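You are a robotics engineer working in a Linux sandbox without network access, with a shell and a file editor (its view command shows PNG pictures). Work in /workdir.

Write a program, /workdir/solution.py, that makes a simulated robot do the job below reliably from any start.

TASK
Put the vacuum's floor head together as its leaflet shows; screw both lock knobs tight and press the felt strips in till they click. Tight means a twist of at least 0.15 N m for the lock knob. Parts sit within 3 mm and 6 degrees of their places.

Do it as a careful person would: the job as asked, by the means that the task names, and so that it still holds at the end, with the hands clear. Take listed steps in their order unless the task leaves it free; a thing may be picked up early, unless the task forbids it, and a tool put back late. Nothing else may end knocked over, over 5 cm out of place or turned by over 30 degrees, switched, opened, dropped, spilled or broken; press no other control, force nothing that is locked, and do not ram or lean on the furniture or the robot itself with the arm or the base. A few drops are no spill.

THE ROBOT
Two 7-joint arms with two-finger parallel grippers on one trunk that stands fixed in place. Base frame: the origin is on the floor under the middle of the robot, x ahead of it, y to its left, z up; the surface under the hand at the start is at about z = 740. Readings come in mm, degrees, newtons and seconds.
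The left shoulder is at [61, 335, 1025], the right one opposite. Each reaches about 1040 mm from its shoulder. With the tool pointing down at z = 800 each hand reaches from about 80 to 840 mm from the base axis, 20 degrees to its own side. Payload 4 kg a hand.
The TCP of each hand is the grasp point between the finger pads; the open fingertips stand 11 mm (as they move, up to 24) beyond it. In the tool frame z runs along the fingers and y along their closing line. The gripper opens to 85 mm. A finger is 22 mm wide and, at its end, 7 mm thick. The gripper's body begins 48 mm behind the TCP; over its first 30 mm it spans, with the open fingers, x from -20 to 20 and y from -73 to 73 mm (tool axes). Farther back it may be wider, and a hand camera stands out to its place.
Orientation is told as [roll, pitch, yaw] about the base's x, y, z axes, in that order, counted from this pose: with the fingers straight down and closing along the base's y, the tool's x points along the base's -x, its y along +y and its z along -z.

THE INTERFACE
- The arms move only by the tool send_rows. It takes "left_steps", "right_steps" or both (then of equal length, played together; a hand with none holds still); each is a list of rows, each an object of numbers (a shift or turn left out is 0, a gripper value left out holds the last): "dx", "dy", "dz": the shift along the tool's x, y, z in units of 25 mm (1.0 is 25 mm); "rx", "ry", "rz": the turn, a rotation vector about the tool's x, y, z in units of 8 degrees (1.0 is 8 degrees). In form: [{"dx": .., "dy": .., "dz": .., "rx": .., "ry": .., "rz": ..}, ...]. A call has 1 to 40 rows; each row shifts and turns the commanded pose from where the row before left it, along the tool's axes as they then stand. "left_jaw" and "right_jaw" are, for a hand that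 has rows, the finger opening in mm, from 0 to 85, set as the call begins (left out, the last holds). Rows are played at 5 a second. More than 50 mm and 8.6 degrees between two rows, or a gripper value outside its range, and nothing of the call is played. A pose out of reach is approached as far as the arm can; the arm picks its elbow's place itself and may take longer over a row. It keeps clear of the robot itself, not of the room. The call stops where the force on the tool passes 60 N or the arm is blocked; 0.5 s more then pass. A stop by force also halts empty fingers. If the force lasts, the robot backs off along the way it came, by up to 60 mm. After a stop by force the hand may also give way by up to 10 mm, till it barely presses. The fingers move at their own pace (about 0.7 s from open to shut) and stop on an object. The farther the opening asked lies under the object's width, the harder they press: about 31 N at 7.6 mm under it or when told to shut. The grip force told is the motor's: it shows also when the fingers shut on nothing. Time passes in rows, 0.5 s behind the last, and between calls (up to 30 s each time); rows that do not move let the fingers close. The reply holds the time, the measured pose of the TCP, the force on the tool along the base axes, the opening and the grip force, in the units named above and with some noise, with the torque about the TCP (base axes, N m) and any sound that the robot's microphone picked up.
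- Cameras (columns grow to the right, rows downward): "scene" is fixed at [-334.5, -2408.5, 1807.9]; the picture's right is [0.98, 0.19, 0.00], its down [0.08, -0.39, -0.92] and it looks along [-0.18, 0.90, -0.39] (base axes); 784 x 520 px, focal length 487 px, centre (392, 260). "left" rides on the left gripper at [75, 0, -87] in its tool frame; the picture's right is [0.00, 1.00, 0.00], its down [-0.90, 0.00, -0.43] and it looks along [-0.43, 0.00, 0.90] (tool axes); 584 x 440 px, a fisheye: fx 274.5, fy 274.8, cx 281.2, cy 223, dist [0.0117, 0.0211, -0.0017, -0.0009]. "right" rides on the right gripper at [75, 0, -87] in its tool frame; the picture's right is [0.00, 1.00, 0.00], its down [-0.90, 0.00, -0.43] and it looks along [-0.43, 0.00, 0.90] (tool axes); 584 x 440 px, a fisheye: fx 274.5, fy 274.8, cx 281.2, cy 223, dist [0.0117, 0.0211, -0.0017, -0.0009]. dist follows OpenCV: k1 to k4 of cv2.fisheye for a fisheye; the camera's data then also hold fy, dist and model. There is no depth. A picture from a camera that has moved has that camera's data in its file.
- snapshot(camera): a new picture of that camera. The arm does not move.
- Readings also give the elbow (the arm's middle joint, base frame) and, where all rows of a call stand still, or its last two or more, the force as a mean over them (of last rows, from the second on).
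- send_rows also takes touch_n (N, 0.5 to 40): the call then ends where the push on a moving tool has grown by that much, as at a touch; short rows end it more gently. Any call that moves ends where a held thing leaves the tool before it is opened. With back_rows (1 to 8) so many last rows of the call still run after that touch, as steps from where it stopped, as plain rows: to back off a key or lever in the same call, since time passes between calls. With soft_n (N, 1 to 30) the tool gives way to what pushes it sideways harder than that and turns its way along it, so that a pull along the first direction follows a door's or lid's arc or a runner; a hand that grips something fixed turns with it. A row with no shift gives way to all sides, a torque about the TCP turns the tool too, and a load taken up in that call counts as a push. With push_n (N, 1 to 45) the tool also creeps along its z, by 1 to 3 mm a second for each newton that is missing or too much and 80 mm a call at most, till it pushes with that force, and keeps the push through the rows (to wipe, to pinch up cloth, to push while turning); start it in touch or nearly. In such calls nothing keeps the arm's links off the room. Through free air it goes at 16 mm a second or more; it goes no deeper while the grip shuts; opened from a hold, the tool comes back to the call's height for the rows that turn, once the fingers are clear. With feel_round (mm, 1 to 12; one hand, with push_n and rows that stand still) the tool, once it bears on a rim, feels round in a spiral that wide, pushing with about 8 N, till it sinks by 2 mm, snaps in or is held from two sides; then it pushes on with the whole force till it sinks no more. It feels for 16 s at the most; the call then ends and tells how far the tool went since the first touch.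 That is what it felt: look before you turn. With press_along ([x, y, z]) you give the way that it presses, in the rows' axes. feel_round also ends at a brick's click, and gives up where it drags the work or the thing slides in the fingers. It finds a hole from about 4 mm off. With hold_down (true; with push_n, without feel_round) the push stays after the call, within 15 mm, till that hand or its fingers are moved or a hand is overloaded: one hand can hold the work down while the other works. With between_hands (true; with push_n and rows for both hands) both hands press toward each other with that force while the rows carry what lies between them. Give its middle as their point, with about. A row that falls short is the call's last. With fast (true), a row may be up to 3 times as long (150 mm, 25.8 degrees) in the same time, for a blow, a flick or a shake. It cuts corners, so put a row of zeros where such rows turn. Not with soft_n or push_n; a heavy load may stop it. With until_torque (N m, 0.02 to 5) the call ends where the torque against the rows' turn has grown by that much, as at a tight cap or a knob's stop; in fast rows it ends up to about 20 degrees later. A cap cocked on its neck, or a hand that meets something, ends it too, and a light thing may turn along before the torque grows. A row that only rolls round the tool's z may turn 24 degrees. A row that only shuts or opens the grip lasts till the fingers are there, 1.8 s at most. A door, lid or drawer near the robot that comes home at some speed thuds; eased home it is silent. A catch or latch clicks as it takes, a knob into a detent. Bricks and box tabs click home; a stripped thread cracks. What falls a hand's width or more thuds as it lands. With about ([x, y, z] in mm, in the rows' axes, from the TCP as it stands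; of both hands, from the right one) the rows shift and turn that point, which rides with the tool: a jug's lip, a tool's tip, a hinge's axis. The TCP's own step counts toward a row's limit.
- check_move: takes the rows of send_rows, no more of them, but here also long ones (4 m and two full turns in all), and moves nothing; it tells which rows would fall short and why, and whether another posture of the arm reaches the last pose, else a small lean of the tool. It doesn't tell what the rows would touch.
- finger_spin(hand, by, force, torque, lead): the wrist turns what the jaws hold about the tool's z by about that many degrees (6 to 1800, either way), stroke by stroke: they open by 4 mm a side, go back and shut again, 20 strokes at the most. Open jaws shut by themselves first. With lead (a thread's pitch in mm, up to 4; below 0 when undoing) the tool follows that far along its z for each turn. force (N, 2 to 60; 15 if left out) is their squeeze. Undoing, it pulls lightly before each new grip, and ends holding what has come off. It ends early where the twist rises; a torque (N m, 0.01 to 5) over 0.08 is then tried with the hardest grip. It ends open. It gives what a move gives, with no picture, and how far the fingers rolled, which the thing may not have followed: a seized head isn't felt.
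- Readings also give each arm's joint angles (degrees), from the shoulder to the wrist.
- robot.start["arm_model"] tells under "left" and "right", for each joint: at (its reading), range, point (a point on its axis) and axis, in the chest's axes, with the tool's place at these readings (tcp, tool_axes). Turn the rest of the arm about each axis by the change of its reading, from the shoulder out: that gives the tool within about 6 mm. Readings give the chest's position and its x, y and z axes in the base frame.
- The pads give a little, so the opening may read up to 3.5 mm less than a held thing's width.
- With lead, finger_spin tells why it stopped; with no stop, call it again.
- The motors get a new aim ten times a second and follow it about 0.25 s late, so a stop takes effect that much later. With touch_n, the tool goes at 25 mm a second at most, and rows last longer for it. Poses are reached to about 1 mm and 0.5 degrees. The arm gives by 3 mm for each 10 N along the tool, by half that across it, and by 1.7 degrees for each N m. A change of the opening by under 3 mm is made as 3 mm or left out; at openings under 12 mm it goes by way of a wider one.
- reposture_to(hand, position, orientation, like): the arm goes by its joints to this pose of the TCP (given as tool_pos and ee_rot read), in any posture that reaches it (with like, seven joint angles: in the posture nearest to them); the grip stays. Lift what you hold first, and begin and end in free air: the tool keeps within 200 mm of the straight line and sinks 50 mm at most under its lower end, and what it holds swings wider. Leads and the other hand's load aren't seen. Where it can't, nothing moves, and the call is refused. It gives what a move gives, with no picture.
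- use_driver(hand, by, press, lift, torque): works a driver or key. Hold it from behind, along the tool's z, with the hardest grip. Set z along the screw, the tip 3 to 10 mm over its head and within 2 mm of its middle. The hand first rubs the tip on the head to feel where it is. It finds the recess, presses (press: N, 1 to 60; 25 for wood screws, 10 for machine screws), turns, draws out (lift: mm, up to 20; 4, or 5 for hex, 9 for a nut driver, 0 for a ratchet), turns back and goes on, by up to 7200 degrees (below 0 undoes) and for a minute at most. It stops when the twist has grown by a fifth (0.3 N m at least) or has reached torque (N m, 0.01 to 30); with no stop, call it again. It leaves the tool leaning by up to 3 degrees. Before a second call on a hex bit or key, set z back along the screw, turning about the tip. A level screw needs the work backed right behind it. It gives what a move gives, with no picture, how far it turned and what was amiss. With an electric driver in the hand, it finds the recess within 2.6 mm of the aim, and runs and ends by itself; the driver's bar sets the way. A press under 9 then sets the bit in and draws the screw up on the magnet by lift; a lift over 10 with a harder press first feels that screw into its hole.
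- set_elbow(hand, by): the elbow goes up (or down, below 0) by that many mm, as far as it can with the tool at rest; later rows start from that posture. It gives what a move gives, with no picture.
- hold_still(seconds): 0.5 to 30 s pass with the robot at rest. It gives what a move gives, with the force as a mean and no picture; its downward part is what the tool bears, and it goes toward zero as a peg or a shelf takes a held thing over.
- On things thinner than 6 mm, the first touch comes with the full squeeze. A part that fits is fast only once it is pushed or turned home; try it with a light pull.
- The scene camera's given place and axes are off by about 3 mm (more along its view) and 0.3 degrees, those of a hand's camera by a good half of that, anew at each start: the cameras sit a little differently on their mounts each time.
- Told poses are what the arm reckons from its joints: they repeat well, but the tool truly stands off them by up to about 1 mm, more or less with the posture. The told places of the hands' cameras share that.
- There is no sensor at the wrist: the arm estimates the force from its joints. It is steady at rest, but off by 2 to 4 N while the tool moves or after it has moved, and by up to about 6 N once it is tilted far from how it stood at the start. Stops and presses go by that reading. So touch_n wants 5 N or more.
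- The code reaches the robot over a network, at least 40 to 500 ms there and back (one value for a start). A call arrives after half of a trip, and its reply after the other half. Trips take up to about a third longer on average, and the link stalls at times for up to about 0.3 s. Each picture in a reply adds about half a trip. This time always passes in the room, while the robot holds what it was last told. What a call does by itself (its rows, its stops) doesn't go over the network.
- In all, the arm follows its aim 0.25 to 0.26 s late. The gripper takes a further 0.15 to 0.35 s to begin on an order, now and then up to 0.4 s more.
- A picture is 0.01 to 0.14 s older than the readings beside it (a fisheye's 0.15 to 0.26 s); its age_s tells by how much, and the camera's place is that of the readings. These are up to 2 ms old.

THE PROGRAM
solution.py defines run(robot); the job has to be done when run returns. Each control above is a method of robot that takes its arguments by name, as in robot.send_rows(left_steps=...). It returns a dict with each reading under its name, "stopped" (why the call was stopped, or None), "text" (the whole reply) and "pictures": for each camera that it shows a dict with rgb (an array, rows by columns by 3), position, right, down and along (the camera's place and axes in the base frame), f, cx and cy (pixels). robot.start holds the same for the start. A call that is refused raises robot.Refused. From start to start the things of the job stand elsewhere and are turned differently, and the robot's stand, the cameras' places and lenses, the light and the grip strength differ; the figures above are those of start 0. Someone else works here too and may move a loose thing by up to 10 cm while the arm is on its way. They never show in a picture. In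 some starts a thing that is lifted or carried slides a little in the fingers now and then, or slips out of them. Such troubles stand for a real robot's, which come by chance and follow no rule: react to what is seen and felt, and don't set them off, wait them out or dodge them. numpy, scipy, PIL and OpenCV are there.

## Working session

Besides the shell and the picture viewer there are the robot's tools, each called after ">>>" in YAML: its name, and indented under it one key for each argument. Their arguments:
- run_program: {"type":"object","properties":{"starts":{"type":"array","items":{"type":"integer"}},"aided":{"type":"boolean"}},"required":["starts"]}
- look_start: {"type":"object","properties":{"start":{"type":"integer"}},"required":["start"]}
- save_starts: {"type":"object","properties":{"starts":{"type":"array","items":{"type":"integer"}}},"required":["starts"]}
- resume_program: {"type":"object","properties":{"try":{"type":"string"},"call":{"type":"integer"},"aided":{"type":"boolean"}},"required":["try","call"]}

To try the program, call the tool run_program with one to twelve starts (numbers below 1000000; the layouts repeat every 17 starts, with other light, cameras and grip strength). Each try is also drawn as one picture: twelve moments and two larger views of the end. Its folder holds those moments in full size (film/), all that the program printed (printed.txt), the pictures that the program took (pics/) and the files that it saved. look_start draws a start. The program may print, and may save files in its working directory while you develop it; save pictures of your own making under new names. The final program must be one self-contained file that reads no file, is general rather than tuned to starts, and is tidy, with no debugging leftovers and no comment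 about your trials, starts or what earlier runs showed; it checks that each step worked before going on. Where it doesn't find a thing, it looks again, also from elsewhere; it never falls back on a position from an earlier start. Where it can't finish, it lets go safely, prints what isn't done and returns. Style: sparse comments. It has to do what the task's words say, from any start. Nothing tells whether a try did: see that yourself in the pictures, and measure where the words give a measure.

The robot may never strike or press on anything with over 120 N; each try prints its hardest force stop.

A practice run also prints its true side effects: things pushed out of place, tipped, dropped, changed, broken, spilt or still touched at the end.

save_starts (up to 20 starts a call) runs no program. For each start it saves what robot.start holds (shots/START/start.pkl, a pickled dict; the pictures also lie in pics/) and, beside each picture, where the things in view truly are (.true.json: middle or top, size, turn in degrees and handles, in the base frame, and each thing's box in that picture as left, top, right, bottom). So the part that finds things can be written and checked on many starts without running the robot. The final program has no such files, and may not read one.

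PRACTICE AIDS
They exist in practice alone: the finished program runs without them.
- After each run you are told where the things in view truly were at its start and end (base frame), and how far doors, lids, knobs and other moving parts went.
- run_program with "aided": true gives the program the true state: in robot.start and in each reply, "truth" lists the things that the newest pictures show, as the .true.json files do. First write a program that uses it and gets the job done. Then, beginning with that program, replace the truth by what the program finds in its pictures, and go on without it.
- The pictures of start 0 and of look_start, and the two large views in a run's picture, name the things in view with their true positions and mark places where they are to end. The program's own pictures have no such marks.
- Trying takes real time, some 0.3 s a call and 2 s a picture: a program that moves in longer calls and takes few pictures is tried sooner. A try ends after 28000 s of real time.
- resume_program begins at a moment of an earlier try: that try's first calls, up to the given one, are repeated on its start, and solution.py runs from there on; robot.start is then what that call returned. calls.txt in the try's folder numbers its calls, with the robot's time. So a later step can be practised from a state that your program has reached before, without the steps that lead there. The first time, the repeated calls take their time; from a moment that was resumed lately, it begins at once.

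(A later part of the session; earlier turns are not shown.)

```bash
cd /workdir/dev; cat src/30_view.py src/40_find.py
```

```text
# Pictures

FAR = 1e4
SHADES = np.float32((np.arange(256) / 128 + 0.03) ** 0.65 * 160)


def tints(rgb):
    """Per pixel: red over green, blue over green and brightness, as logarithms."""
    v = np.log(cv2.GaussianBlur(rgb.astype(np.float32), (0, 0), 0.7) + 6)
    return np.dstack([v[..., 0] - v[..., 1], v[..., 2] - v[..., 1], v.max(2)])


def wood_tint(rgb):
    """The board's tint in a picture: it tells the camera's colour cast and exposure."""
    v = tints(rgb)[::3, ::3].reshape(-1, 3)
    v = v[v[:, 2] > 4.3]
    tint = np.array([0.19, -0.33, 5.1])
    for reach in (0.14, 0.1, 0.07, 0.07):
        near = v[norm(v[:, :2] - tint[:2], axis=1) < reach]
        if len(near) > 100:
            tint = np.median(near, axis=0)
    return tint


def likelihood(v, mixture):
    total = np.float32(1e-5)
    for weight, *values in mixture:
        whiten = np.zeros((3, 3), np.float32)
        whiten[np.tril_indices(3)] = values[3:]
        w = cv2.transform(v, np.c_[whiten.T, -whiten.T @ values[:3]])
        total = total + weight * np.prod(np.diag(whiten)) * np.exp(cv2.transform(w * w, np.full((1, 3), -0.5)))
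    return total


def lookup(image, uv):
    uv = uv.astype(np.float32)
    return cv2.remap(image, uv[..., 0], uv[..., 1], cv2.INTER_LINEAR, borderMode=cv2.BORDER_REPLICATE)


def camera_pose(picture):
    axes = np.stack([picture['right'], picture['down'], picture['along']], 1)
    return frame(Rotation.from_matrix(axes).as_matrix(), picture['position'])


class View:
    """A hand camera's picture, with the poses of camera and tool."""

    def __init__(self, picture, told, tool, gap, mount, wood):
        self.rgb, self.told, self.tool, self.gap, self.wood = picture['rgb'], told, tool, gap, wood
        self.set_mount(mount)
        self.focal = np.float32([picture['f'], picture['fy']])
        self.centre = np.float32([picture['cx'], picture['cy']]) - 0.5
        self.dist = np.float32(picture['dist'])
        self.open = self._unobstructed()
        self._odds = {}

    @property
    def shades(self):
        return cv2.LUT(self.rgb, SHADES)

    def set_mount(self, mount):
        self.pose = self.told @ mount
        self.eye = self.pose[:3, 3]

    def _stretch(self, theta):
        t, k = theta * theta, self.dist
        return 1 + t * (k[0] + t * (k[1] + t * (k[2] + t * k[3])))

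    def project(self, points):
        p = np.float32(np.asarray(points) - self.eye) @ np.float32(self.pose[:3, :3])
        r = np.hypot(p[..., 0], p[..., 1]) + 1e-9
        theta = np.minimum(np.arctan2(r, p[..., 2]), 1.5)
        return self.centre + self.focal * p[..., :2] * (theta * self._stretch(theta) / r)[..., None]

    def rays(self, uv):
        q = (np.asarray(uv) - self.centre) / self.focal
        r = norm(q, axis=-1, keepdims=True) + 1e-9
        theta = r
        for _ in range(5):
            theta = r / self._stretch(theta)
        return np.concatenate([q / r * np.sin(theta), np.cos(theta)], -1) @ self.pose[:3, :3].T

    @cached_property
    def coarse_rays(self):
        """The rays of every second pixel, in the camera's axes."""
        uv = np.dstack(np.meshgrid(*(np.arange(0, n, 2) for n in self.open.shape[::-1])))
        return np.float32(self.rays(uv) @ self.pose[:3, :3])

    def at_height(self, uv, z):
        rays = self.rays(uv)
        return self.eye + rays * (z - self.eye[2]) / np.minimum(rays[..., 2:], -0.05)

    def over_table(self, uv, board):
        """Do the rays of these pixels meet the table, and not pass its front edge or its ends?"""
        x, y, _ = apply(inv(board), self.at_height(uv, board[2, 3] + TABLE.hi[2])).T
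        return (x > TABLE.lo[0] + 6) & (abs(y) < TABLE.hi[1] - 6)

    def _unobstructed(self):
        mask = np.zeros(self.rgb.shape[:2], np.uint8)
        cv2.circle(mask, tuple(int(c) for c in self.centre), 288, 1, -1)
        mask[:4], mask[-4:], mask[:, :4], mask[:, -4:] = 0, 0, 0, 0
        hand = gripper(round(self.gap))
        corners = np.array(list(itertools.product((-1, 0, 1), repeat=3)))
        for middle, half in zip(hand.middles[3:], hand.halves[3:]):
            uv = self.project(apply(self.tool, middle + corners * (half + 0.4)))
            cv2.fillConvexPoly(mask, cv2.convexHull(np.round(uv).astype(np.int32)), 0)
        mask[int(self.project(apply(self.tool, (0, 0, -42)))[1]):] = 0
        return mask

    def pixels(self, uv):
        height, width = self.open.shape
        return (np.clip(uv[..., 1] + 0.5, 0, height - 1).astype(int),
                np.clip(uv[..., 0] + 0.5, 0, width - 1).astype(int))

    def shows(self, points):
        return self.open[self.pixels(self.project(points))] > 0

    def cast(self, rays, bodies):
        """How far along each ray the first of the bodies lies, and its colour there."""
        depth, colours = np.full(rays.shape[:-1], FAR), np.full(rays.shape[:-1], None)
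        for shape, pose in bodies:
            eye, local = apply(inv(pose), self.eye), rays @ pose[:3, :3]
            near = norm(np.cross(local, shape.middle - eye), axis=-1) < shape.radius
            if near.any():
                entries = shape.entries(eye, eye + local[near])
                near[near] = first = entries.min(0) < depth[near]
                depth[near] = entries.min(0)[first]
                colours[near] = np.array([solid.colour for solid in shape.solids])[entries.argmin(0)[first]]
        return depth, colours

    def hidden(self, points, bodies):
        return self.cast(unit(points - self.eye), bodies)[0] < 0.999 * norm(points - self.eye, axis=1)

    def edges(self, body, others=()):
        """The body's visible edge points: place, pixel, normal in the picture and px per mm across the edge."""
        points, ways = body.shape.edges(apply(inv(body.pose), self.eye))
        points, ways = apply(body.pose, points), ways @ body.pose[:3, :3].T
        across = np.cross(unit(points - self.eye), ways)
        keep = (norm(across, axis=1) > 0.2) & self.shows(points) & ~self.hidden(points, others)
        points, ways, across = points[keep], ways[keep], across[keep]
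        uv = self.project(points)
        normals = unit(self.project(points + 0.1 * ways) - uv)[:, ::-1] * (1, -1)
        gain = ((self.project(points + 0.1 * unit(across)) - uv) * normals).sum(1) * 10
        return points, uv, normals, unit(across) * gain[:, None], norm(across, axis=1)

    def edge_offsets(self, uv, normals, spread):
        """Distance to the likeliest edge in the picture along each normal, and how clear that edge is."""
        reach = max(2.0, 2.5 * spread)
        steps = np.arange(-reach - 1, reach + 1.01, 0.5)
        line = uv[:, None] + steps[:, None] * normals[:, None]
        beside = normals[:, None, ::-1] * (1.5, -1.5)
        profile = sum(np.split(lookup(self.shades, np.vstack([line - beside, line, line + beside])), 3)) / 3
        slope = norm(profile[:, 2:] - profile[:, :-2], axis=2)
        inner, steps = slope[:, 1:-1], steps[2:-2]
        peaks = (inner >= slope[:, 2:]) & (inner > slope[:, :-2])
        merit = peaks * np.minimum(inner, 25) * np.exp(-0.5 * (steps / spread / 1.5) ** 2)
        rows, best = np.arange(len(uv)), merit.argmax(1)
        a, b, c = (slope[rows, best + k] for k in range(3))
        clear = (merit.max(1) > 0) * np.clip((b - 3) / 10, 0, 1)
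        return np.where(clear > 0, steps[best] + 0.25 * (a - c) / np.minimum(a - 2 * b + c, -1e-6), 0), clear

    @cached_property
    def grain(self):
        """Per pixel, the edges nearby as a complex number: their clearness, at twice their angle."""
        smooth = cv2.GaussianBlur(self.shades, (0, 0), 0.8)
        way = cv2.Sobel(smooth, -1, 0, 1, scale=1 / 8) - 1j * cv2.Sobel(smooth, -1, 1, 0, scale=1 / 8)
        way = (way * way).sum(2).astype(np.complex64)
        size = np.sqrt(np.abs(way)) + 1e-3
        way *= np.clip((size - 1) / 4, 0, 1) / size / cv2.dilate(size, np.ones((3, 3))) * self.open
        return cv2.GaussianBlur(way.real, (0, 0), 1) + 1j * cv2.GaussianBlur(way.imag, (0, 0), 1)

    def weigh_colours(self, known=()):
        """Works out the odds. A colour counts for nothing where the known bodies should show one like it."""
        v = (tints(self.rgb) - self.wood).astype(np.float32)
        _, expected = self.cast(self.coarse_rays @ self.pose[:3, :3].T, known)
        fits = {colour: likelihood(v, mixture) for colour, mixture in COLOURS.items()}
        explained = {colour: own * cv2.resize(cv2.dilate(np.uint8(expected == colour), None), own.shape[::-1])
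                     for colour, own in fits.items()}
        for colour, own in fits.items():
            alike = {c for group in ALIKE if colour in group for c in group} | {colour}
            rival = np.max([f for c, f in fits.items() if c not in alike | BLENDS], axis=0)
            double = 4 * np.max([explained[c] for c in alike], axis=0)
            ratio = np.minimum(own / (rival + 0.01), np.maximum(own / (double + 0.01), 1))
            self._odds[colour] = (np.tanh(np.log(ratio) / 3) * self.open * 127).astype(np.int8)

    def odds(self, name):
        """Per pixel, from -1 to 1: is it this colour rather than another?"""
        if not self._odds:
            self.weigh_colours()
        return self._odds[name] / np.float32(127)


def edge_terms(view, body, others, spread):
    """What a picture says about a body: points, px per mm, misses in px, weights and the share borne out."""
    points, uv, normals, gain, length = view.edges(body, others)
    if len(points) < 4:
        return points, gain, length * 0, length * 0, np.zeros(2)
    offsets, clear = view.edge_offsets(uv, normals, spread)
    weights = length * clear / (1 + (offsets / spread / 0.7) ** 2) * min(0.7, 150 / len(points)) / spread ** 2
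    return points, gain, offsets, weights, np.array([length @ (clear * np.exp(-0.8 * offsets ** 2)), length.sum()])


def levers(points, gain, about):
    """Pixels per mm and per degree of a motion in the frame `about`."""
    axes = about[:3, :3]
    return np.c_[gain @ axes, np.cross(points - about[:3, 3], gain) @ axes * np.pi / 180]


def fit(body, views, others=(), slack=(5, 5, 5, 10, 10, 10), spreads=(3, 2, 1.4, 1, 0.8), about=None, start=None):
    """Moves the body until its edges lie on the pictures' edges.

    slack says how far it may be from the given pose, in the frame `about`. Returns the pose and the share of
    its edges that the pictures bear out.
    """
    shape, given = body
    about = given @ shift(*shape.middle) if about is None else about
    prior = 1 / np.square(slack, dtype=float)
    v = np.zeros(6) if start is None else untwist(inv(about) @ start @ inv(given) @ about)
    pose, borne = about @ twist(v) @ inv(about) @ given, np.ones(2)
    for spread in spreads:
        matrix, vector, borne = np.diag(prior), -prior * v, np.array([0, 1e-6])
        for view in views:
            points, gain, offsets, weights, share = edge_terms(view, Body(shape, pose), others, spread)
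            rows = levers(points, gain, about @ shift(*v[:3]))
            matrix += rows.T @ (rows * weights[:, None])
            vector += rows.T @ (weights * offsets)
            borne += share
        step = np.linalg.solve(matrix, vector)
        v = np.r_[v[:3] + step[:3], untwist(turn(step[3:], 1) @ turn(v[3:], 1))[3:]]
        pose = about @ twist(v) @ inv(about) @ given
    return pose, borne[0] / borne[1]


def calibrate(views, shell, height_slack=5):
    """Finds the shell's pose together with how the camera truly sits on the hand."""
    slack = np.r_[20, 20, height_slack, 0.15, 0.15, 10, 2, 2, 2, 0.2, 0.2, 0.2,
                  np.tile(np.repeat([0.25, 0.05], 3), len(views))]
    prior, v = 1 / slack ** 2, np.zeros(len(slack))
    for spread in (5, 4, 4, 3, 3, 2.5, 2.5, 2, 2, 1.5, 1.5, 1.2, 1, 0.8, 0.8):
        matrix, vector, borne = np.diag(prior), -prior * v, np.array([0, 1e-6])
        pose = shell @ twist(v[:6])
        for k, view in enumerate(views):
            own = slice(12 + 6 * k, 18 + 6 * k)
            view.set_mount(twist(v[6:12] + v[own]))
            points, gain, offsets, weights, share = edge_terms(view, Body(SHELL, pose), (), spread)
            rows = np.zeros((len(points), len(v)))
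            rows[:, :6] = levers(points, gain, pose)
            rows[:, 6:12] = rows[:, own] = -levers(points, gain, view.pose)
            matrix += rows.T @ (rows * weights[:, None])
            vector += rows.T @ (weights * offsets)
            borne += share
        v += np.linalg.solve(matrix, vector)
    return shell @ twist(v[:6]), twist(v[6:12]), borne[0] / borne[1]


# Finding things

EDGE_WORTH = 12
FACES = np.vstack([np.eye(3), 1e-4 - np.eye(3)])


def twists(vs):
    poses = np.tile(np.eye(4), (len(vs), 1, 1))
    poses[:, :3, :3], poses[:, :3, 3] = Rotation.from_rotvec(vs[:, 3:], degrees=True).as_matrix(), vs[:, :3]
    return poses


class Evidence:
    """The colour maps of a shape round a place, and maps of how far off other bodies block the sight."""

    def __init__(self, shape, place, views, others, board=None, reach=15):
        self.shape, self.others, self.views, self.maps, self.depths = shape, others, [], [], []
        self.names, self.index = np.unique(shape.skin_sample[3], return_inverse=True)
        for view in views:
            uv = np.dstack(np.meshgrid(*(np.arange(0, n, 2) for n in view.open.shape[::-1])))
            sight = place - view.eye
            rays = view.coarse_rays @ view.pose[:3, :3].T
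            near = (rays @ unit(sight) > np.cos(np.arctan((shape.radius + reach) / norm(sight))))
            near &= view.open[::2, ::2] > 0
            if near.sum() < 20:
                continue
            if board is not None:
                near[near] = view.over_table(uv[near], board)
            depth = np.full(near.shape, FAR)
            depth[near] = view.cast(rays[near], others)[0]
            near, depth = (cv2.erode(np.float32(m).repeat(2, 0).repeat(2, 1), np.ones((2, 2))) for m in (near, depth))
            self.views.append(view)
            self.depths.append(depth)
            self.maps.append(np.array([view.odds(name) * near for name in self.names], np.float16))

    def match(self, poses):
        """For each pose: a score from colours and edges, the share of right colours, and the area in view."""
        if len(poses) > 200:
            return in_chunks(self.match, poses, 200)
        points, normals, areas, _, seen = self.shape.skin_sample
        creases, ways, lengths = self.shape.edge_sample
        world = np.float32(apply(poses, np.vstack([points, creases, creases + ways])))
        colour, edges, whole = np.zeros(len(poses)), np.zeros(len(poses)), np.full(len(poses), 1e-6)
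        cuts = len(points), len(points) + len(creases)
        for view, maps, depth in zip(self.views, self.maps, self.depths):
            eye = np.einsum('nij,ni->nj', poses[:, :3, :3], view.eye - poses[:, :3, 3])
            side = ((eye - self.shape.middle) @ DIRECTIONS.T).argmax(1)
            sight = np.float32(eye[:, None] - points)
            weight = np.maximum((sight * normals).sum(2), 0) / norm(sight, axis=2) ** 3 * areas * seen[side]
            weight *= view.focal[0] ** 2
            uv = view.project(world)
            on_skin, on_edge, ahead = np.split(uv, cuts, 1)
            clear = np.split(norm(world - np.float32(view.eye), axis=2) < depth[view.pixels(uv)] + 2, cuts, 1)
            values = np.float32(maps[(self.index, *view.pixels(on_skin))]) * clear[0]
            colour += (weight * values).sum(1)
            whole += (weight * (values != 0)).sum(1)
            way = (ahead - on_edge) @ np.array([1, -1j], np.complex64)
            along = (view.grain[view.pixels(on_edge)] * way * way).real / (np.abs(way) + 1e-6)
            edges += ((along - 0.25 * np.abs(way)) * lengths[side] * clear[1]).sum(1)
        return colour + EDGE_WORTH * edges, colour / whole, whole

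    def middle(self, place):
        """Where the rays through the middle of the colour patch meet."""
        guess = place
        for _ in range(4):
            matrix = np.diag([1e-3, 1e-3, 0.15])
            vector = matrix @ guess
            for view, maps, depth in zip(self.views, self.maps, self.depths):
                own = maps[list(self.names).index(self.shape.solids[0].colour)]
                rows, columns = np.nonzero((own > 0.3) & (depth > norm(guess - view.eye) - 5))
                rays = view.rays(np.c_[columns, rows])
                rays = rays[norm(np.cross(rays, place - view.eye), axis=1) < self.shape.radius]
                if len(rays) > 10:
                    across = np.eye(3) - np.outer(*[unit(rays.mean(0))] * 2)
                    matrix, vector = matrix + across, vector + across @ view.eye
            place = np.linalg.solve(matrix, vector)
        return place

    def sift(self, pose, slack, about=None, rounds=7):
        """Improves the pose by drawing poses round it and keeping the best."""
        about = shift(*apply(pose, self.shape.middle)) if about is None else about
        rng, mean, root = np.random.default_rng(0), np.zeros(6), np.diag(np.array(slack, float))
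        for _ in range(rounds):
            vs = mean + rng.standard_normal((70, 6)) @ root.T
            score, _, whole = self.match(about @ twists(vs) @ inv(about) @ pose)
            best = vs[np.argsort(0.002 * whole.mean() * ((vs / slack) ** 2).sum(1) - score)[:12]]
            root = np.linalg.cholesky(0.7 * (best - mean).T @ (best - mean) / 12 + 0.15 * root @ root.T)
            mean = best.mean(0)
        return about @ twist(mean) @ inv(about) @ pose


Finding = namedtuple('Finding', 'pose colour edges score')


def finding(evidence, pose, slack, about=None):
    """Refines a pose by colours, then by edges."""
    about = shift(*apply(pose, evidence.shape.middle)) if about is None else about
    pose, support = fit(Body(evidence.shape, pose), evidence.views, evidence.others, slack, (2, 1.4, 1, 0.8, 0.8),
                        about, evidence.sift(pose, slack, about))
    (score,), (colour,), _ = evidence.match(pose[None])
    return Finding(pose, colour, support, score)


def distinct(shape, poses, scores, count):
    """The best few poses that are unlike each other."""
    chosen = []
    for k in np.argsort(-scores):
        if all(np.hypot(*apart(shape, poses[k], other) * (4, 1)) > 28 for other in chosen):
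            chosen.append(poses[k])
            if len(chosen) == count:
                break
    return chosen


def small_findings(shape, place, views, others, board, floor):
    """Poses of a small thing near the place, flat on each of its sides or tilted any way."""
    middle = Evidence(shape, place, views, others, board).middle(place)
    evidence, found = Evidence(shape, middle, views, others, board), []
    tilted = [(DIRECTIONS[:30], False, 8), (DIRECTIONS[30::2], False, 6)]
    for ups, flat, count in [([up], True, 3) for up in FACES] + tilted:
        poses = np.array([shift(*centre) @ turn(Z, yaw) @ swing(up, Z) @ shift(*-shape.middle)
                          for up in ups for yaw in range(0, 360, 15) for centre in (middle, place)])
        if flat:
            poses[:, 2, 3] += floor(place) - apply(poses, shape.skin)[:, :, 2].min(1)
        slack = (4, 4, 0.6, 0.3, 0.3, 10) if flat else (4, 4, 4, 12, 12, 12)
        found += [finding(evidence, pose, slack) for pose in distinct(shape, poses, evidence.match(poses)[0], count)]
    return evidence, found


def large_findings(shape, place, views, others, board):
    """Poses of a large thing that lies roughly level, with its middle up to a hand's width from the place."""
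    evidence = Evidence(shape, np.r_[place[:2], board[2, 3] + 30], views, others, board, reach=120)
    turns = np.array([turn(Z, yaw) @ shift(*-shape.middle) for yaw in range(0, 360, 12)])
    poses = np.concatenate([shift(place[0] + x, place[1] + y, board[2, 3] + z) @ turns for x, y, z in itertools.product(
        range(-108, 109, 24), range(-108, 109, 24), (15, 45))])
    rough = [evidence.sift(pose, (14, 14, 12, 7, 7, 6), rounds=10)
             for pose in distinct(shape, poses, evidence.match(poses)[0], 6)]
    if shape is BRUSH:
        rough += [pose @ shift(y=6) @ turn(Z, 180) @ shift(y=-6) for pose in rough]
    return evidence, [finding(evidence, pose, (4, 4, 4, 2.5, 2.5, 2)) for pose in rough]


def gap_to(bodies, shape, pose):
    """How far a thing is from the nearest of the bodies; below 0 where it cuts into one."""
    skin = apply(pose, (BRISTLES if shape is BRUSH else shape).skin_sample[0])
    return min(body.shape.distance(apply(inv(body.pose), skin)).min() for body in bodies)


def search(shape, place, views, others, board, floor):
    """The best pose of a thing that lies near the place. floor gives the height under points."""
    if shape.large:
        evidence, found = large_findings(shape, place, views, others, board)
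    else:
        evidence, found = small_findings(shape, place, views, others, board, floor)
    most = max(max(f.score for f in found), 1)
    supports = others + [Body(BOARD, board), Body(TABLE, board)]

    def merit(f):
        afloat = abs(gap_to(supports, shape, f.pose))
        return (0.7 * f.score / most + 1.2 * f.edges + 0.04 * (abs(f.pose[2, :3]).max() > 0.9995)
                + 0.08 * (upright(shape, f.pose)[2, 2] > 0.55) - 0.02 * min(max(afloat - 2, 0), 8))

    return refine(evidence, max(found, key=merit).pose)


def top_side(pose):
    """The axis of a pose that points most upward."""
    return max(FACES, key=lambda way: pose[2, :3] @ way)


def refine(evidence, pose):
    """Fits a thing anew near a known pose; what is nearly level is taken to lie level."""
    shape = evidence.shape
    pose = upright(shape, pose)
    up = pose[:3, :3] @ top_side(pose)
    if angle(up, Z) < (1.5 if shape.large else 7):
        middle = shift(*apply(pose, shape.middle))
        found = finding(evidence, middle @ swing(up, Z) @ inv(middle) @ pose, (2, 2, 0.5, 0.2, 0.2, 4))
    else:
        found = finding(evidence, pose, (2, 2, 2, *[2 if shape.large else 5] * 3))
    return found._replace(pose=upright(shape, found.pose))


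def best_views(place, views, count):
    """Near views of a place, from different sides."""
    views, chosen = [v for v in views if v.shows(place + 12 * np.vstack([np.eye(3), -np.eye(3)])).all()], []
    while views and len(chosen) < count:
        chosen.append(min(views, key=lambda v: norm(v.eye - place) * (1 + angle(v.eye - place, Z) ** 2 / 6000) * (
            1 + sum(max(0, 1 - angle(v.eye - place, c.eye - place) / 25) for c in chosen))))
        views.remove(chosen[-1])
    return chosen


def twins(shape):
    """The turns that leave a shape looking the same, besides spinning a round one."""
    half_turns = {MOTOR: [Y], BLOCK: [Z], FELT: [Z], IDLER: [Z], ROLLER: [Z], WHEEL: [Z]}.get(shape, [])
    return [np.eye(4)] + [shift(*shape.middle) @ turn(axis, 180) @ shift(*-shape.middle) for axis in half_turns]


SPIN_AXIS = {KNOB: Z, IDLER: Y, ROLLER: Y, WHEEL: Y, BRUSH: Y}


def has_axle(shape):
    return SPIN_AXIS.get(shape) is Y


def nearest_twin(shape, pose, other):
    """The pose that looks the same and is turned least from the other one."""
    poses = [pose @ twin for twin in twins(shape)]
    if shape in SPIN_AXIS:
        axis = SPIN_AXIS[shape]
        poses = [frame((swing(other[:3, :3] @ axis, p[:3, :3] @ axis) @ other)[:3, :3], p[:3, 3]) for p in poses]
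    return max(poses, key=lambda p: np.trace(p[:3, :3].T @ other[:3, :3]))


def upright(shape, pose):
    pose = max((pose @ twin for twin in twins(shape)), key=lambda p: p[2, 2] + 1e-3 * p[1, 1])
    if has_axle(shape):
        pose = nearest_twin(shape, pose, turn(Z, heading(pose[:3, 1]) - 90))
    return pose


def apart(shape, a, b):
    """Distance and angle between two poses of a shape."""
    a = nearest_twin(shape, a, b)
    return np.array([norm(apply(a, shape.middle) - apply(b, shape.middle)), norm(untwist(inv(a) @ b)[3:])])


MARKINGS = {MOTOR: ('steel', 'grey', 'brass'), WHEEL: ('black', 'grey'), KNOB: ('blue', 'brass'), FELT: ('red', 'dark')}


def spots(shape, views, others, grids, count, board=None):
    """The places on level grids, one over another, where the pictures agree most on a patch of the shape's colours."""
    points, colours = grids.reshape(-1, 3), MARKINGS.get(shape, [shape.solids[0].colour])
    total, seen = np.zeros(len(points)), 0.7
    for view in views:
        uv, open_ = view.project(points), view.shows(points) & (norm(points - view.eye, axis=1) < 430)
        open_[open_] = ~view.hidden(points[open_], others)
        if board is not None:
            open_ &= view.over_table(uv, board)
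        total = total + open_ * np.max([view.odds(colour)[view.pixels(uv)] for colour in colours], axis=0).clip(0)
        seen = seen + open_
    cell = norm((grids[0, 0, 1] - grids[0, 0, 0])[:2])
    patches = np.array([cv2.GaussianBlur(share, (0, 0), 5 / cell) - cv2.GaussianBlur(share, (0, 0), shape.radius / cell)
                        for share in np.float32(total / seen).reshape(grids.shape[:3])])
    patch, layer = patches.max(0), patches.argmax(0)
    peaks = np.argwhere((patch == cv2.dilate(patch, np.ones((7, 7)))) & (patch > 0.06))
    return [grids[layer[i, j], i, j] for i, j in sorted(peaks, key=lambda p: -patch[tuple(p)])[:count]]
```

```bash
cd /workdir/dev; cat src/50_arm.py src/60_grips.py
```

```text
# The arms

STILL = {'dx': 0.0}
KNOB_PITCH = 1.0
STICTION = np.repeat([0.7, 0.15], 3)
MOST_LAG = np.array([2, 2, 1.5, 0.7, 0.7, 0.7])
ELBOW_UP = [-50, 10, 0, 105, 0, 65, 0]


def close_to(a, b, mm=10, degrees=2.5):
    miss = untwist(inv(a) @ b)
    return norm(miss[:3]) < mm and norm(miss[3:]) < degrees


def between(a, b, step):
    """Poses along the straight line from a to b."""
    offset, rotation = b[:3, 3] - a[:3, 3], untwist(b @ inv(a))[3:]
    n = int(np.ceil(max(norm(offset) / step, norm(rotation) / 8, 1e-3)))
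    return [shift(*offset * k / n) @ turned(a, turn(rotation, k / n)) for k in range(1, n + 1)]


class Arm:
    def __init__(self, robot, side):
        self.robot, self.side = robot, side
        self.out = 1 if side == 'left' else -1
        self.home = tool_pose((280, self.out * 600, 1030), self.out * 230)
        start = robot.start
        model = start['arm_model'][side]
        joints = np.array(model['point']) @ np.array(start['chest axes']) + start['chest position']
        self.shoulder = joints[1]
        self.upper, self.fore = norm(joints[3] - joints[1]), norm(joints[5] - joints[3])
        self.hand = norm(np.subtract(model['tcp'], model['point'][5]))
        self.mount, self.offset, self.clicked = np.eye(4), np.zeros(3), False
        self.wood = wood_tint(start['pictures'][side]['rgb'])
        self.read(start)
        self.aim, self.lag = self.pose, np.zeros(6)
        self.camera = inv(self.pose) @ camera_pose(start['pictures'][side])
        self.first_view = self.view(start)

    def read(self, reply):
        roll, pitch, yaw = reply[self.side + '_ee_rot']
        position = reply[self.side + '_tool_pos'] + self.offset
        self.pose = shift(*position) @ turn(Z, yaw) @ turn(Y, pitch) @ turn(X, roll) @ DOWN
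        self.gap = reply[self.side + '_finger_gap']
        self.squeeze = reply[self.side + '_finger_force']
        self.joints = np.array(reply[self.side + '_joint angles'], float)
        self.clicked |= re.search('heard:.*(snap|click)', reply['text']) is not None
        return reply

    def wrist(self, tools):
        """Stretch of the arm (1 is straight), bend and roll of the wrist, with the elbow up."""
        line = tools[..., :3, 3] - self.hand * tools[..., :3, 2] - self.shoulder
        length = norm(line, axis=-1, keepdims=True).clip(150, self.upper + self.fore - 0.01)
        way = unit(line)
        up = unit(Z - way * way[..., 2:])
        along = (self.upper ** 2 - self.fore ** 2 + length ** 2) / (2 * length)
        rise = np.sqrt(np.maximum(self.upper ** 2 - along ** 2, 0))
        elbow = along * way + rise * unit(up + 0.2 * self.out * np.cross(up, way))
        forearm = np.einsum('...i,...ij->...j', unit(line - elbow), tools[..., :3, :3])
        return norm(line, axis=-1) / (self.upper + self.fore), angle(forearm, Z), -heading(forearm.T)

    def strain(self, tools):
        """Grows toward the limits of the arm; below 1 the pose is within them."""
        stretch, bend, roll = self.wrist(tools)
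        wrist = tools[..., :3, 3] - self.hand * tools[..., :3, 2]
        own = np.array([tools[..., :3, 3], wrist, 0.8 * wrist + 0.2 * self.shoulder])[..., None, :2]
        other = np.linspace(self.shoulder, self.home[:3, 3], 4)[:, :2] * (1, -1)
        ahead, room = own[:2, ..., 0, 0].min(0), norm(own - other, axis=-1).min((0, -1))
        return np.max([(stretch - 0.89) / 0.1, (0.52 - stretch) / 0.15, (bend - 92) / 18, (35 - bend) / 22,
                       (abs(roll) - 125) / 38, (270 - ahead) / 130, (400 - room) / 160], axis=0).clip(0)

    def eased(self, tool):
        """The pose, leaning toward the shoulder as much as it takes to reach it."""
        axis = unit(np.cross(tool[:3, 3] - self.shoulder, Z))
        for lean in range(0, 40, 3):
            leaning = turned(tool, turn(axis, lean))
            if self.wrist(leaning)[0] < 0.985:
                break
        return leaning

    def rows(self, poses):
        steps = [untwist(inv(a) @ b) / (25, 25, 25, 8, 8, 8) for a, b in zip([self.aim] + poses, poses)]
        return [dict(zip(('dx', 'dy', 'dz', 'rx', 'ry', 'rz'), map(float, step))) for step in steps]

    def send(self, rows, jaw=None, **options):
        if jaw is not None:
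            options[self.side + '_jaw'] = float(np.clip(jaw, 0, 85))
        try:
            return self.read(self.robot.send_rows(**{self.side + '_steps': rows}, **options))
        except self.robot.Refused as refusal:
            raise Trouble(f'a move was refused: {refusal}') from None

    def play(self, poses, jaw=None, **options):
        """Runs through the poses, a row each. Returns why it stopped early, if it did."""
        for first in range(0, len(poses), 40):
            start, some = self.aim, poses[first:first + 40]
            stopped = self.send(self.rows(some), jaw, **options)['stopped']
            self.aim = some[-1]
            way, rotation = (self.aim - start)[:3, 3], untwist(self.aim @ inv(start))[3:]
            if stopped:
                share = way @ (self.pose - start)[:3, 3] / (way @ way + 1e-6)
                self.aim = shift(*way * share) @ turned(start, turn(rotation, np.clip(share, 0, 1)))
            if not close_to(self.aim, self.pose, 5 + norm(way) / 100) or 'measured one' in (stopped or ''):
                self.aim, stopped = self.pose, stopped or 'it fell short'
            if stopped:
                return stopped
        return None

    def move(self, goal, step=20, jaw=None, **options):
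        return self.play(between(self.aim, goal, step), jaw, **options)

    def route(self, a, b, step, wound):
        """Poses from a to b, rolling the way round that the last joint allows; wound is about its angle at a."""
        (yaw_a, lean_a), (yaw_b, lean_b) = yaw_and_lean(a), yaw_and_lean(b)
        roll = self.wrist(a)[2]
        roll += 360 * round((wound - roll) / 360)

        def poses(by):
            n = int(np.ceil(max(norm(b[:3, 3] - a[:3, 3]) / step, np.hypot(by, norm(lean_b - lean_a)) / 7.5, 1)))
            return [tool_pose(a[:3, 3] + (b - a)[:3, 3] * t, yaw_a + by * t, lean_a + (lean_b - lean_a) * t)
                    for t in np.arange(1, n + 1) / n]

        def final_roll(path):
            return abs(np.unwrap([roll] + [self.wrist(p)[2] for p in path], period=360)[-1])

        return min((poses(wrap(yaw_b - yaw_a) + k) for k in (0, -360, 360)), key=final_roll)

    def legs(self, stops, step=35):
        """The way through (pose, height) stops: each time up to that height, across and down. Height 0: straight."""
        legs, here, wound = [], self.aim, self.out * self.joints[6]
        for goal, height in stops:
            if height and not close_to(here, shift(z=(here - goal)[2, 3]) @ goal, 4):
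                over = [self.eased(shift(z=max(0, height - p[2, 3])) @ p) for p in (here, goal)]
                legs += [between(here, over[0], 25), self.route(*over, step, wound)]
                here, wound = over[1], self.wrist(goal)[2]
            legs.append(between(here, goal, 20))
            here = goal
        return legs

    def in_reach(self, stops):
        legs = self.legs(stops)
        every = 1 + sum(map(len, legs)) // (40 - len(legs))
        rows = self.rows([pose for leg in legs for pose in leg[(len(leg) - 1) % every::every]])
        try:
            return 'fall short' not in self.robot.check_move(**{self.side + '_steps': rows})['text']
        except self.robot.Refused:
            return True

    def can_follow(self, stops):
        """Can the arm go through the stops? If not from here, an empty hand tries from its usual posture."""
        if self.in_reach(stops):
            return True
        if close_to(self.aim, self.home) or (self.squeeze > 5 and self.gap > 3):
            return False
        self.park()
        return self.in_reach(stops)

    def follow(self, goal, height, jaw=None, step=35):
        stopped = self.play(sum(self.legs([(goal, height)], step), []) + [goal], jaw)
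        # Rows add up in the robot, so what is missed beyond stiction is drift in the reckoned aim.
        miss = untwist(inv(self.aim) @ self.pose)
        self.aim, self.lag = self.aim @ twist(miss - miss.clip(-STICTION, STICTION)), np.zeros(6)
        return stopped

    def travel(self, goal, height, jaw=None, step=35):
        if not self.can_follow([(goal, height)]):
            raise OutOfReach(f'the {self.side} hand cannot get there')
        stopped = self.follow(goal, height, jaw, step)
        if stopped == 'it fell short' and close_to(self.aim, goal, 15, 10):
            stopped = self.move(goal)
        if stopped:
            raise Trouble(f'the {self.side} hand did not get there: {stopped}')

    def park(self):
        """Takes the hand up and out to its side, and the arm into its usual posture."""
        for _ in range(3):
            if not close_to(self.aim, self.home):
                self.follow(self.home, 930)
        usual = close_to(self.aim, self.home) and self.joints[5] > 0 and abs(self.joints[2]) < 70
        if not usual and self.pose[2, 3] > 930 and self.reposture():
            self.follow(self.home, 930)
        if not close_to(self.aim, self.home, 80, 90):
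            raise Trouble(f'the {self.side} hand does not come clear')

    def reposture(self):
        places = (280, 600, 1030), (480, 380, 1080), (450, 650, 1000)
        for yaw, (x, y, z) in itertools.product((230, 150, 300), places):
            with suppress(self.robot.Refused):
                self.read(self.robot.reposture_to(hand=self.side, position=[x, self.out * y, z],
                                                  orientation=[0, 0, wrap(self.out * yaw)], like=ELBOW_UP))
                self.aim = self.pose
                return True
        return False

    def close_in(self, poses, step=8, **options):
        """Goes through the poses one by one, making up at each for the miss at the last."""
        for pose in poses:
            stopped = self.move(pose @ twist(self.lag), step, **options)
            if stopped:
                return stopped
            self.lag = np.clip(self.lag + 0.7 * untwist(inv(self.pose) @ pose), -MOST_LAG, MOST_LAG)
        return None

    def jaws(self, opening):
        self.send([STILL] * 5, opening)

    def holds(self, width, askew=False):
        return -3.5 < self.gap - width < (9 if askew else 2) and self.squeeze > 5

    def spin(self, degrees, torque):
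        try:
            reply = self.read(self.robot.finger_spin(hand=self.side, by=degrees, torque=torque,
                                                     lead=KNOB_PITCH if degrees > 0 else -KNOB_PITCH))
        except self.robot.Refused as refusal:
            raise Trouble(f'the wrist cannot turn here: {refusal}') from None
        self.aim = self.pose
        return reply.get('fingers rolled', 0), reply['stopped'] or ''

    def view(self, reply):
        picture = reply['pictures'][self.side]
        told = shift(*self.offset) @ camera_pose(picture)
        return View(picture, told, told @ inv(self.camera), self.gap, self.mount, self.wood)

    def look(self):
        self.read(self.robot.hold_still(seconds=1.0))
        return self.view(self.robot.snapshot(camera=self.side))

    def viewpoint(self, target, roll, distance, slant=20, lean=(0, 0)):
        """A pose from which the camera sees the target, with about this roll of the wrist."""
        spot = self.camera[:3, 3] + distance * np.array([-np.sin(np.radians(slant)), 0, np.cos(np.radians(slant))])
        outward = target - self.shoulder
        tool = tool_pose(target, heading(outward) + 180 - roll) @ turn(X, lean[0]) @ turn(Y, lean[1])
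        axis = unit(np.cross(outward, Z))
        poses = [turned(tool, turn(axis, extra)) @ shift(*-spot) for extra in (0, 5, -5, 10, -10, 16, -16, 22, 28, 35)]
        return next((p for p in poses if self.strain(p) < 0.9), min(poses, key=self.strain))


# Grips

Grip = namedtuple('Grip', 'axis width point depth cost feel', defaults=[0])
GRIPS = {
    THROAT: [Grip(Y, 37.8, (10, 0, 22), 5, 0), Grip(Z, 34.8, (12, 0, 17.4), 5, 0.5),
             Grip(X, 47.8, (0, 0, 17.4), 5, 2)],
    MOTOR: [Grip(X, 25.4, (0, 0, 11), 3, 0), Grip(Z, 19.6, (0, 0, 10), 4, 0.5), Grip(Y, 54.8, (0, -7.8, 10), 4, 2)],
    BLOCK: [Grip(X, 22, (0, y, 31), 3.5, 0) for y in (-2.5, -0.5, 0.5, 2.5)] + [
        Grip(X, 22, (0, 0, 21), 3, 0.2), Grip(Y, 12, (0, 0, 21), 5, 0.2), Grip(Z, 34.9, (0, 0, 17.5), 3, 1)],
    IDLER: [Grip(Y, 5.8, (-6, 0, 0), -4.8, 0, 1.2), Grip(X, 23.5, (0, 0, 0), 3, 0.5)],
    BRUSH: [Grip(X, 34, (0, 0, 0), 7, 0)],
    WHEEL: [Grip(Y, 13.8, (0, 0, 0), -8, 0), Grip(X, 47.6, (0, 0, 0), 4, 0.5)],
    ROLLER: [Grip(Y, 19.8, (0, 0, 0), -4.5, 0, 1.6), Grip(X, 19.6, (0, 0, 0), 4, 0.5)],
    PLATE: [Grip(X, 7.6, (17, 0, 9), 4, 0)],
    KNOB: [Grip(Y, 25.4, (0, 0, 6.5), 4, 0), Grip(Z, 11.6, (0, 0, 5.9), 3, 1)],
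    FELT: [Grip(X, 11.7, (0, 0, 6), 3, 0), Grip(Y, 59.7, (0, 0, 4.7), 3, 0.5), Grip(Z, 9.5, (0, 0, 4.7), 3, 0.5)],
}
LEANS = [0, 5, -5, 10, -10, 16, -16, 23, -23] + list(range(30, 331, 15))
Hold = namedtuple('Hold', 'tool width cost feel square')
Plan = namedtuple('Plan', 'arm hold opening pick target cost')


@lru_cache(maxsize=None)
def holds(shape):
    """The ways to hold a shape by two of its faces, as poses of the tool in its frame."""
    found = []
    for grip, lean, short in itertools.product(GRIPS[shape], LEANS, (0, 1.5, 3, 4.5, 6, 8, 10)):
        if (lean and grip.axis is SPIN_AXIS.get(shape)) or (short > 6 and lean < 30):
            continue
        along, tip = apply(turn(grip.axis, lean), X if grip.axis is Z else -Z), tip_depth(grip.width)
        axes = np.c_[np.cross(grip.axis, along), grip.axis, along]
        tool = frame(axes, grip.point + (grip.depth - short - tip) * along)
        skin = apply(inv(tool), shape.skin)
        pressed = ((abs(skin[:, 0]) < 11) & (skin[:, 2] < tip) & (abs(shape.normals @ grip.axis) > 0.85)
                   & (abs(abs(skin[:, 1]) - grip.width / 2) < (5 if shape is BRUSH else 1.5)))
        area = min(shape.areas[pressed & (side * skin[:, 1] > 0)].sum() for side in (-1, 1))
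        if area > 25 and gripper(round(grip.width + 3)).distance(apply(inv(tool), shape.surface)).min() > 0.8:
            cost = grip.cost + 0.12 * short + 20 / area
            found += [Hold(tool @ turn(Z, flip), grip.width, cost, grip.feel, True) for flip in (0, 180)]
    return found


def pinches(arms, body, others):
    """The best ways to pinch a thing as it lies, whatever side or corner the fingers meet."""
    shape, pose = body
    surface, middle, options = (BRISTLES if shape is BRUSH else shape).surface, apply(pose, shape.middle), []
    leans = [Z * 0] + [apply(turn(Z, way), lean * X) for lean in (10, 22, 36) for way in range(0, 360, 45)]
    for yaw, lean in itertools.product(range(0, 180, 10), leans):
        tool = tool_pose(middle, yaw, lean)
        strain = min(arm.strain(tool @ turn(Z, flip)) for arm in arms for flip in (0, 180))
        if strain > 0.95:
            continue
        points = apply(inv(tool) @ pose, surface)
        for aside, depth in itertools.product((0, 4, -4, 8, -8, 13, -13), (4, 1, -2, -5, -9)):
            beyond = np.maximum(abs(points[:, 0] - aside) - 11, points[:, 2] - depth)
            between_pads = points[beyond < 0]
            if len(between_pads) < 10:
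                continue
            y = between_pads[:, 1]
            a, b = between_pads[y < y.min() + 1].mean(0), between_pads[y > y.max() - 1].mean(0)
            width, askew = np.ptp(y), angle(b - a, Y)
            taper = np.ptp(points[beyond < 2.5, 1]) - width
            if 4 < width < 70 and askew < 35 and taper < 2.5:
                cost = askew / 20 + taper + norm((a + b)[::2]) / 20 + (4 - depth + abs(aside)) / 10
                options.append((cost + norm(lean) / 15 + 1.5 * strain ** 2, cost, width,
                                tool @ shift(aside, y.min() + width / 2, depth - tip_depth(width))))
    free = ((cost, width, tool) for _, cost, width, tool in sorted(options, key=lambda option: option[0])
            if clearance(tool, width + 3.5, others) > 0.6)
    return [Hold(inv(pose) @ tool @ turn(Z, flip), width, cost, 0, False)
            for cost, width, tool in itertools.islice(free, 60) for flip in (0, 180)]


def variants(shape, pose):
    """The poses in which a shape looks the same as in this one, and a small cost for each."""
    spins = range(0, 360, 15) if shape in SPIN_AXIS else [0]
    options = [(pose @ twin @ turn(SPIN_AXIS.get(shape, Z), spin), (k > 0) + (spin > 0))
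               for k, twin in enumerate(twins(shape)) for spin in spins]
    poses, changes = map(np.array, zip(*options))
    return poses, changes * (0.6 if has_axle(shape) else 0)


def tilt(tools):
    return angle(tools[..., :3, 2], -Z)


def clearance(tool, gap, bodies):
    """How near the hand comes to any of the bodies, in mm, up to 10."""
    hand, least = gripper(round(gap)), 10
    for shape, pose in bodies:
        relative = inv(tool) @ pose
        if least > 0 and hand.distance(apply(relative, [shape.middle]))[0] < shape.radius + least:
            points = apply(relative, shape.surface)
            points = points[((points > hand.lo - least) & (points < hand.hi + least)).all(1)]
            least = min(least, shape.distance(apply(inv(relative), hand.corners)).min(),
                        hand.distance(points).min(initial=10))
    return least


def crowding(room):
    return np.inf if room < 0.6 else 1.5 / room


def best_opening(tool, hold, body, others):
    """The cost and the width of the opening with which the fingers best come down round a thing."""
    best = np.inf, 0
    for extra in (6,) if hold.feel else (3.5, 6, 10, 16, 24):
        opening = min(hold.width + extra, 85)
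        room = clearance(tool, opening, others)
        if room < 0.6:
            break
        best = min(best, (crowding(min(room, clearance(tool, opening, [body]) + 1)) + 0.4 * (extra < 6), opening))
    return best


def best_plan(arm_costs, body, ways, targets, target_costs, others, shunned, steepest, skews=(0,)):
    """The best of the ways to hold a thing, to take it and set it down at one of the targets; or None.

    shunned lists arms, poses of their tools and what it costs to come near these again; an infinite cost holds
    for any roll of the tool.
    """
    sources, source_costs = variants(body.shape, body.pose)

    def ranked(arm, tools, costs):
        strain, steep = arm.strain(tools), tilt(tools)
        costs = costs + 1.5 * strain ** 2 + steep / 25 + (steep / 40) ** 2
        costs[(strain >= 1) | (steep >= steepest)] = np.inf
        for who, pose, cost in shunned:
            alike = (tools[:, :3, :3] * pose[:3, :3]).sum(1) > 0.96
            near = (who is arm) & (norm((tools - pose)[:, :3, 3], axis=1) < 50)
            costs[near & alike[:, 2] & (alike[:, 0] | np.isinf(cost))] += cost
        return [(costs[k], tools[k], k) for k in np.argsort(costs)[:5] if np.isfinite(costs[k])]

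    options = []
    for hold in ways:
        tip = shift(z=tip_depth(hold.width) - 5)
        picks = np.concatenate([sources @ hold.tool @ tip @ turn(X, skew) @ inv(tip) for skew in skews])
        pick_costs = np.concatenate([source_costs + (skew / 12) ** 2 for skew in skews])
        if not hold.square:
            picks, pick_costs = picks[:1], pick_costs[:1]
        if tilt(picks).min() < steepest and tilt(targets @ hold.tool).min() < steepest:
            for arm, arm_cost in arm_costs.items():
                ends = ranked(arm, picks, pick_costs + arm_cost), ranked(arm, targets @ hold.tool, target_costs)
                if all(ends):
                    options.append((hold.cost + ends[0][0][0] + ends[1][0][0], arm, hold, *ends))
    best, least, openings = None, np.inf, {}

    def pick_option(hold, cost, tool, k):
        if (id(hold), k) not in openings:
            openings[id(hold), k] = best_opening(tool, hold, body, others)
        return cost + openings[id(hold), k][0], openings[id(hold), k][1], tool

    for bound, arm, hold, picks, places in sorted(options, key=lambda option: option[0]):
        if bound + 0.6 > least:
            break
        pick_cost, opening, pick = min((pick_option(hold, *pick) for pick in picks), key=lambda option: option[0])
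        if hold.cost + pick_cost + places[0][0] < least:
            place_cost, k = min((cost + crowding(clearance(tool, hold.width + 4, others)), k)
                                for cost, tool, k in places)
            if hold.cost + pick_cost + place_cost < least:
                least = hold.cost + pick_cost + place_cost
                best = Plan(arm, hold, opening, pick, targets[k], least)
    return best
```

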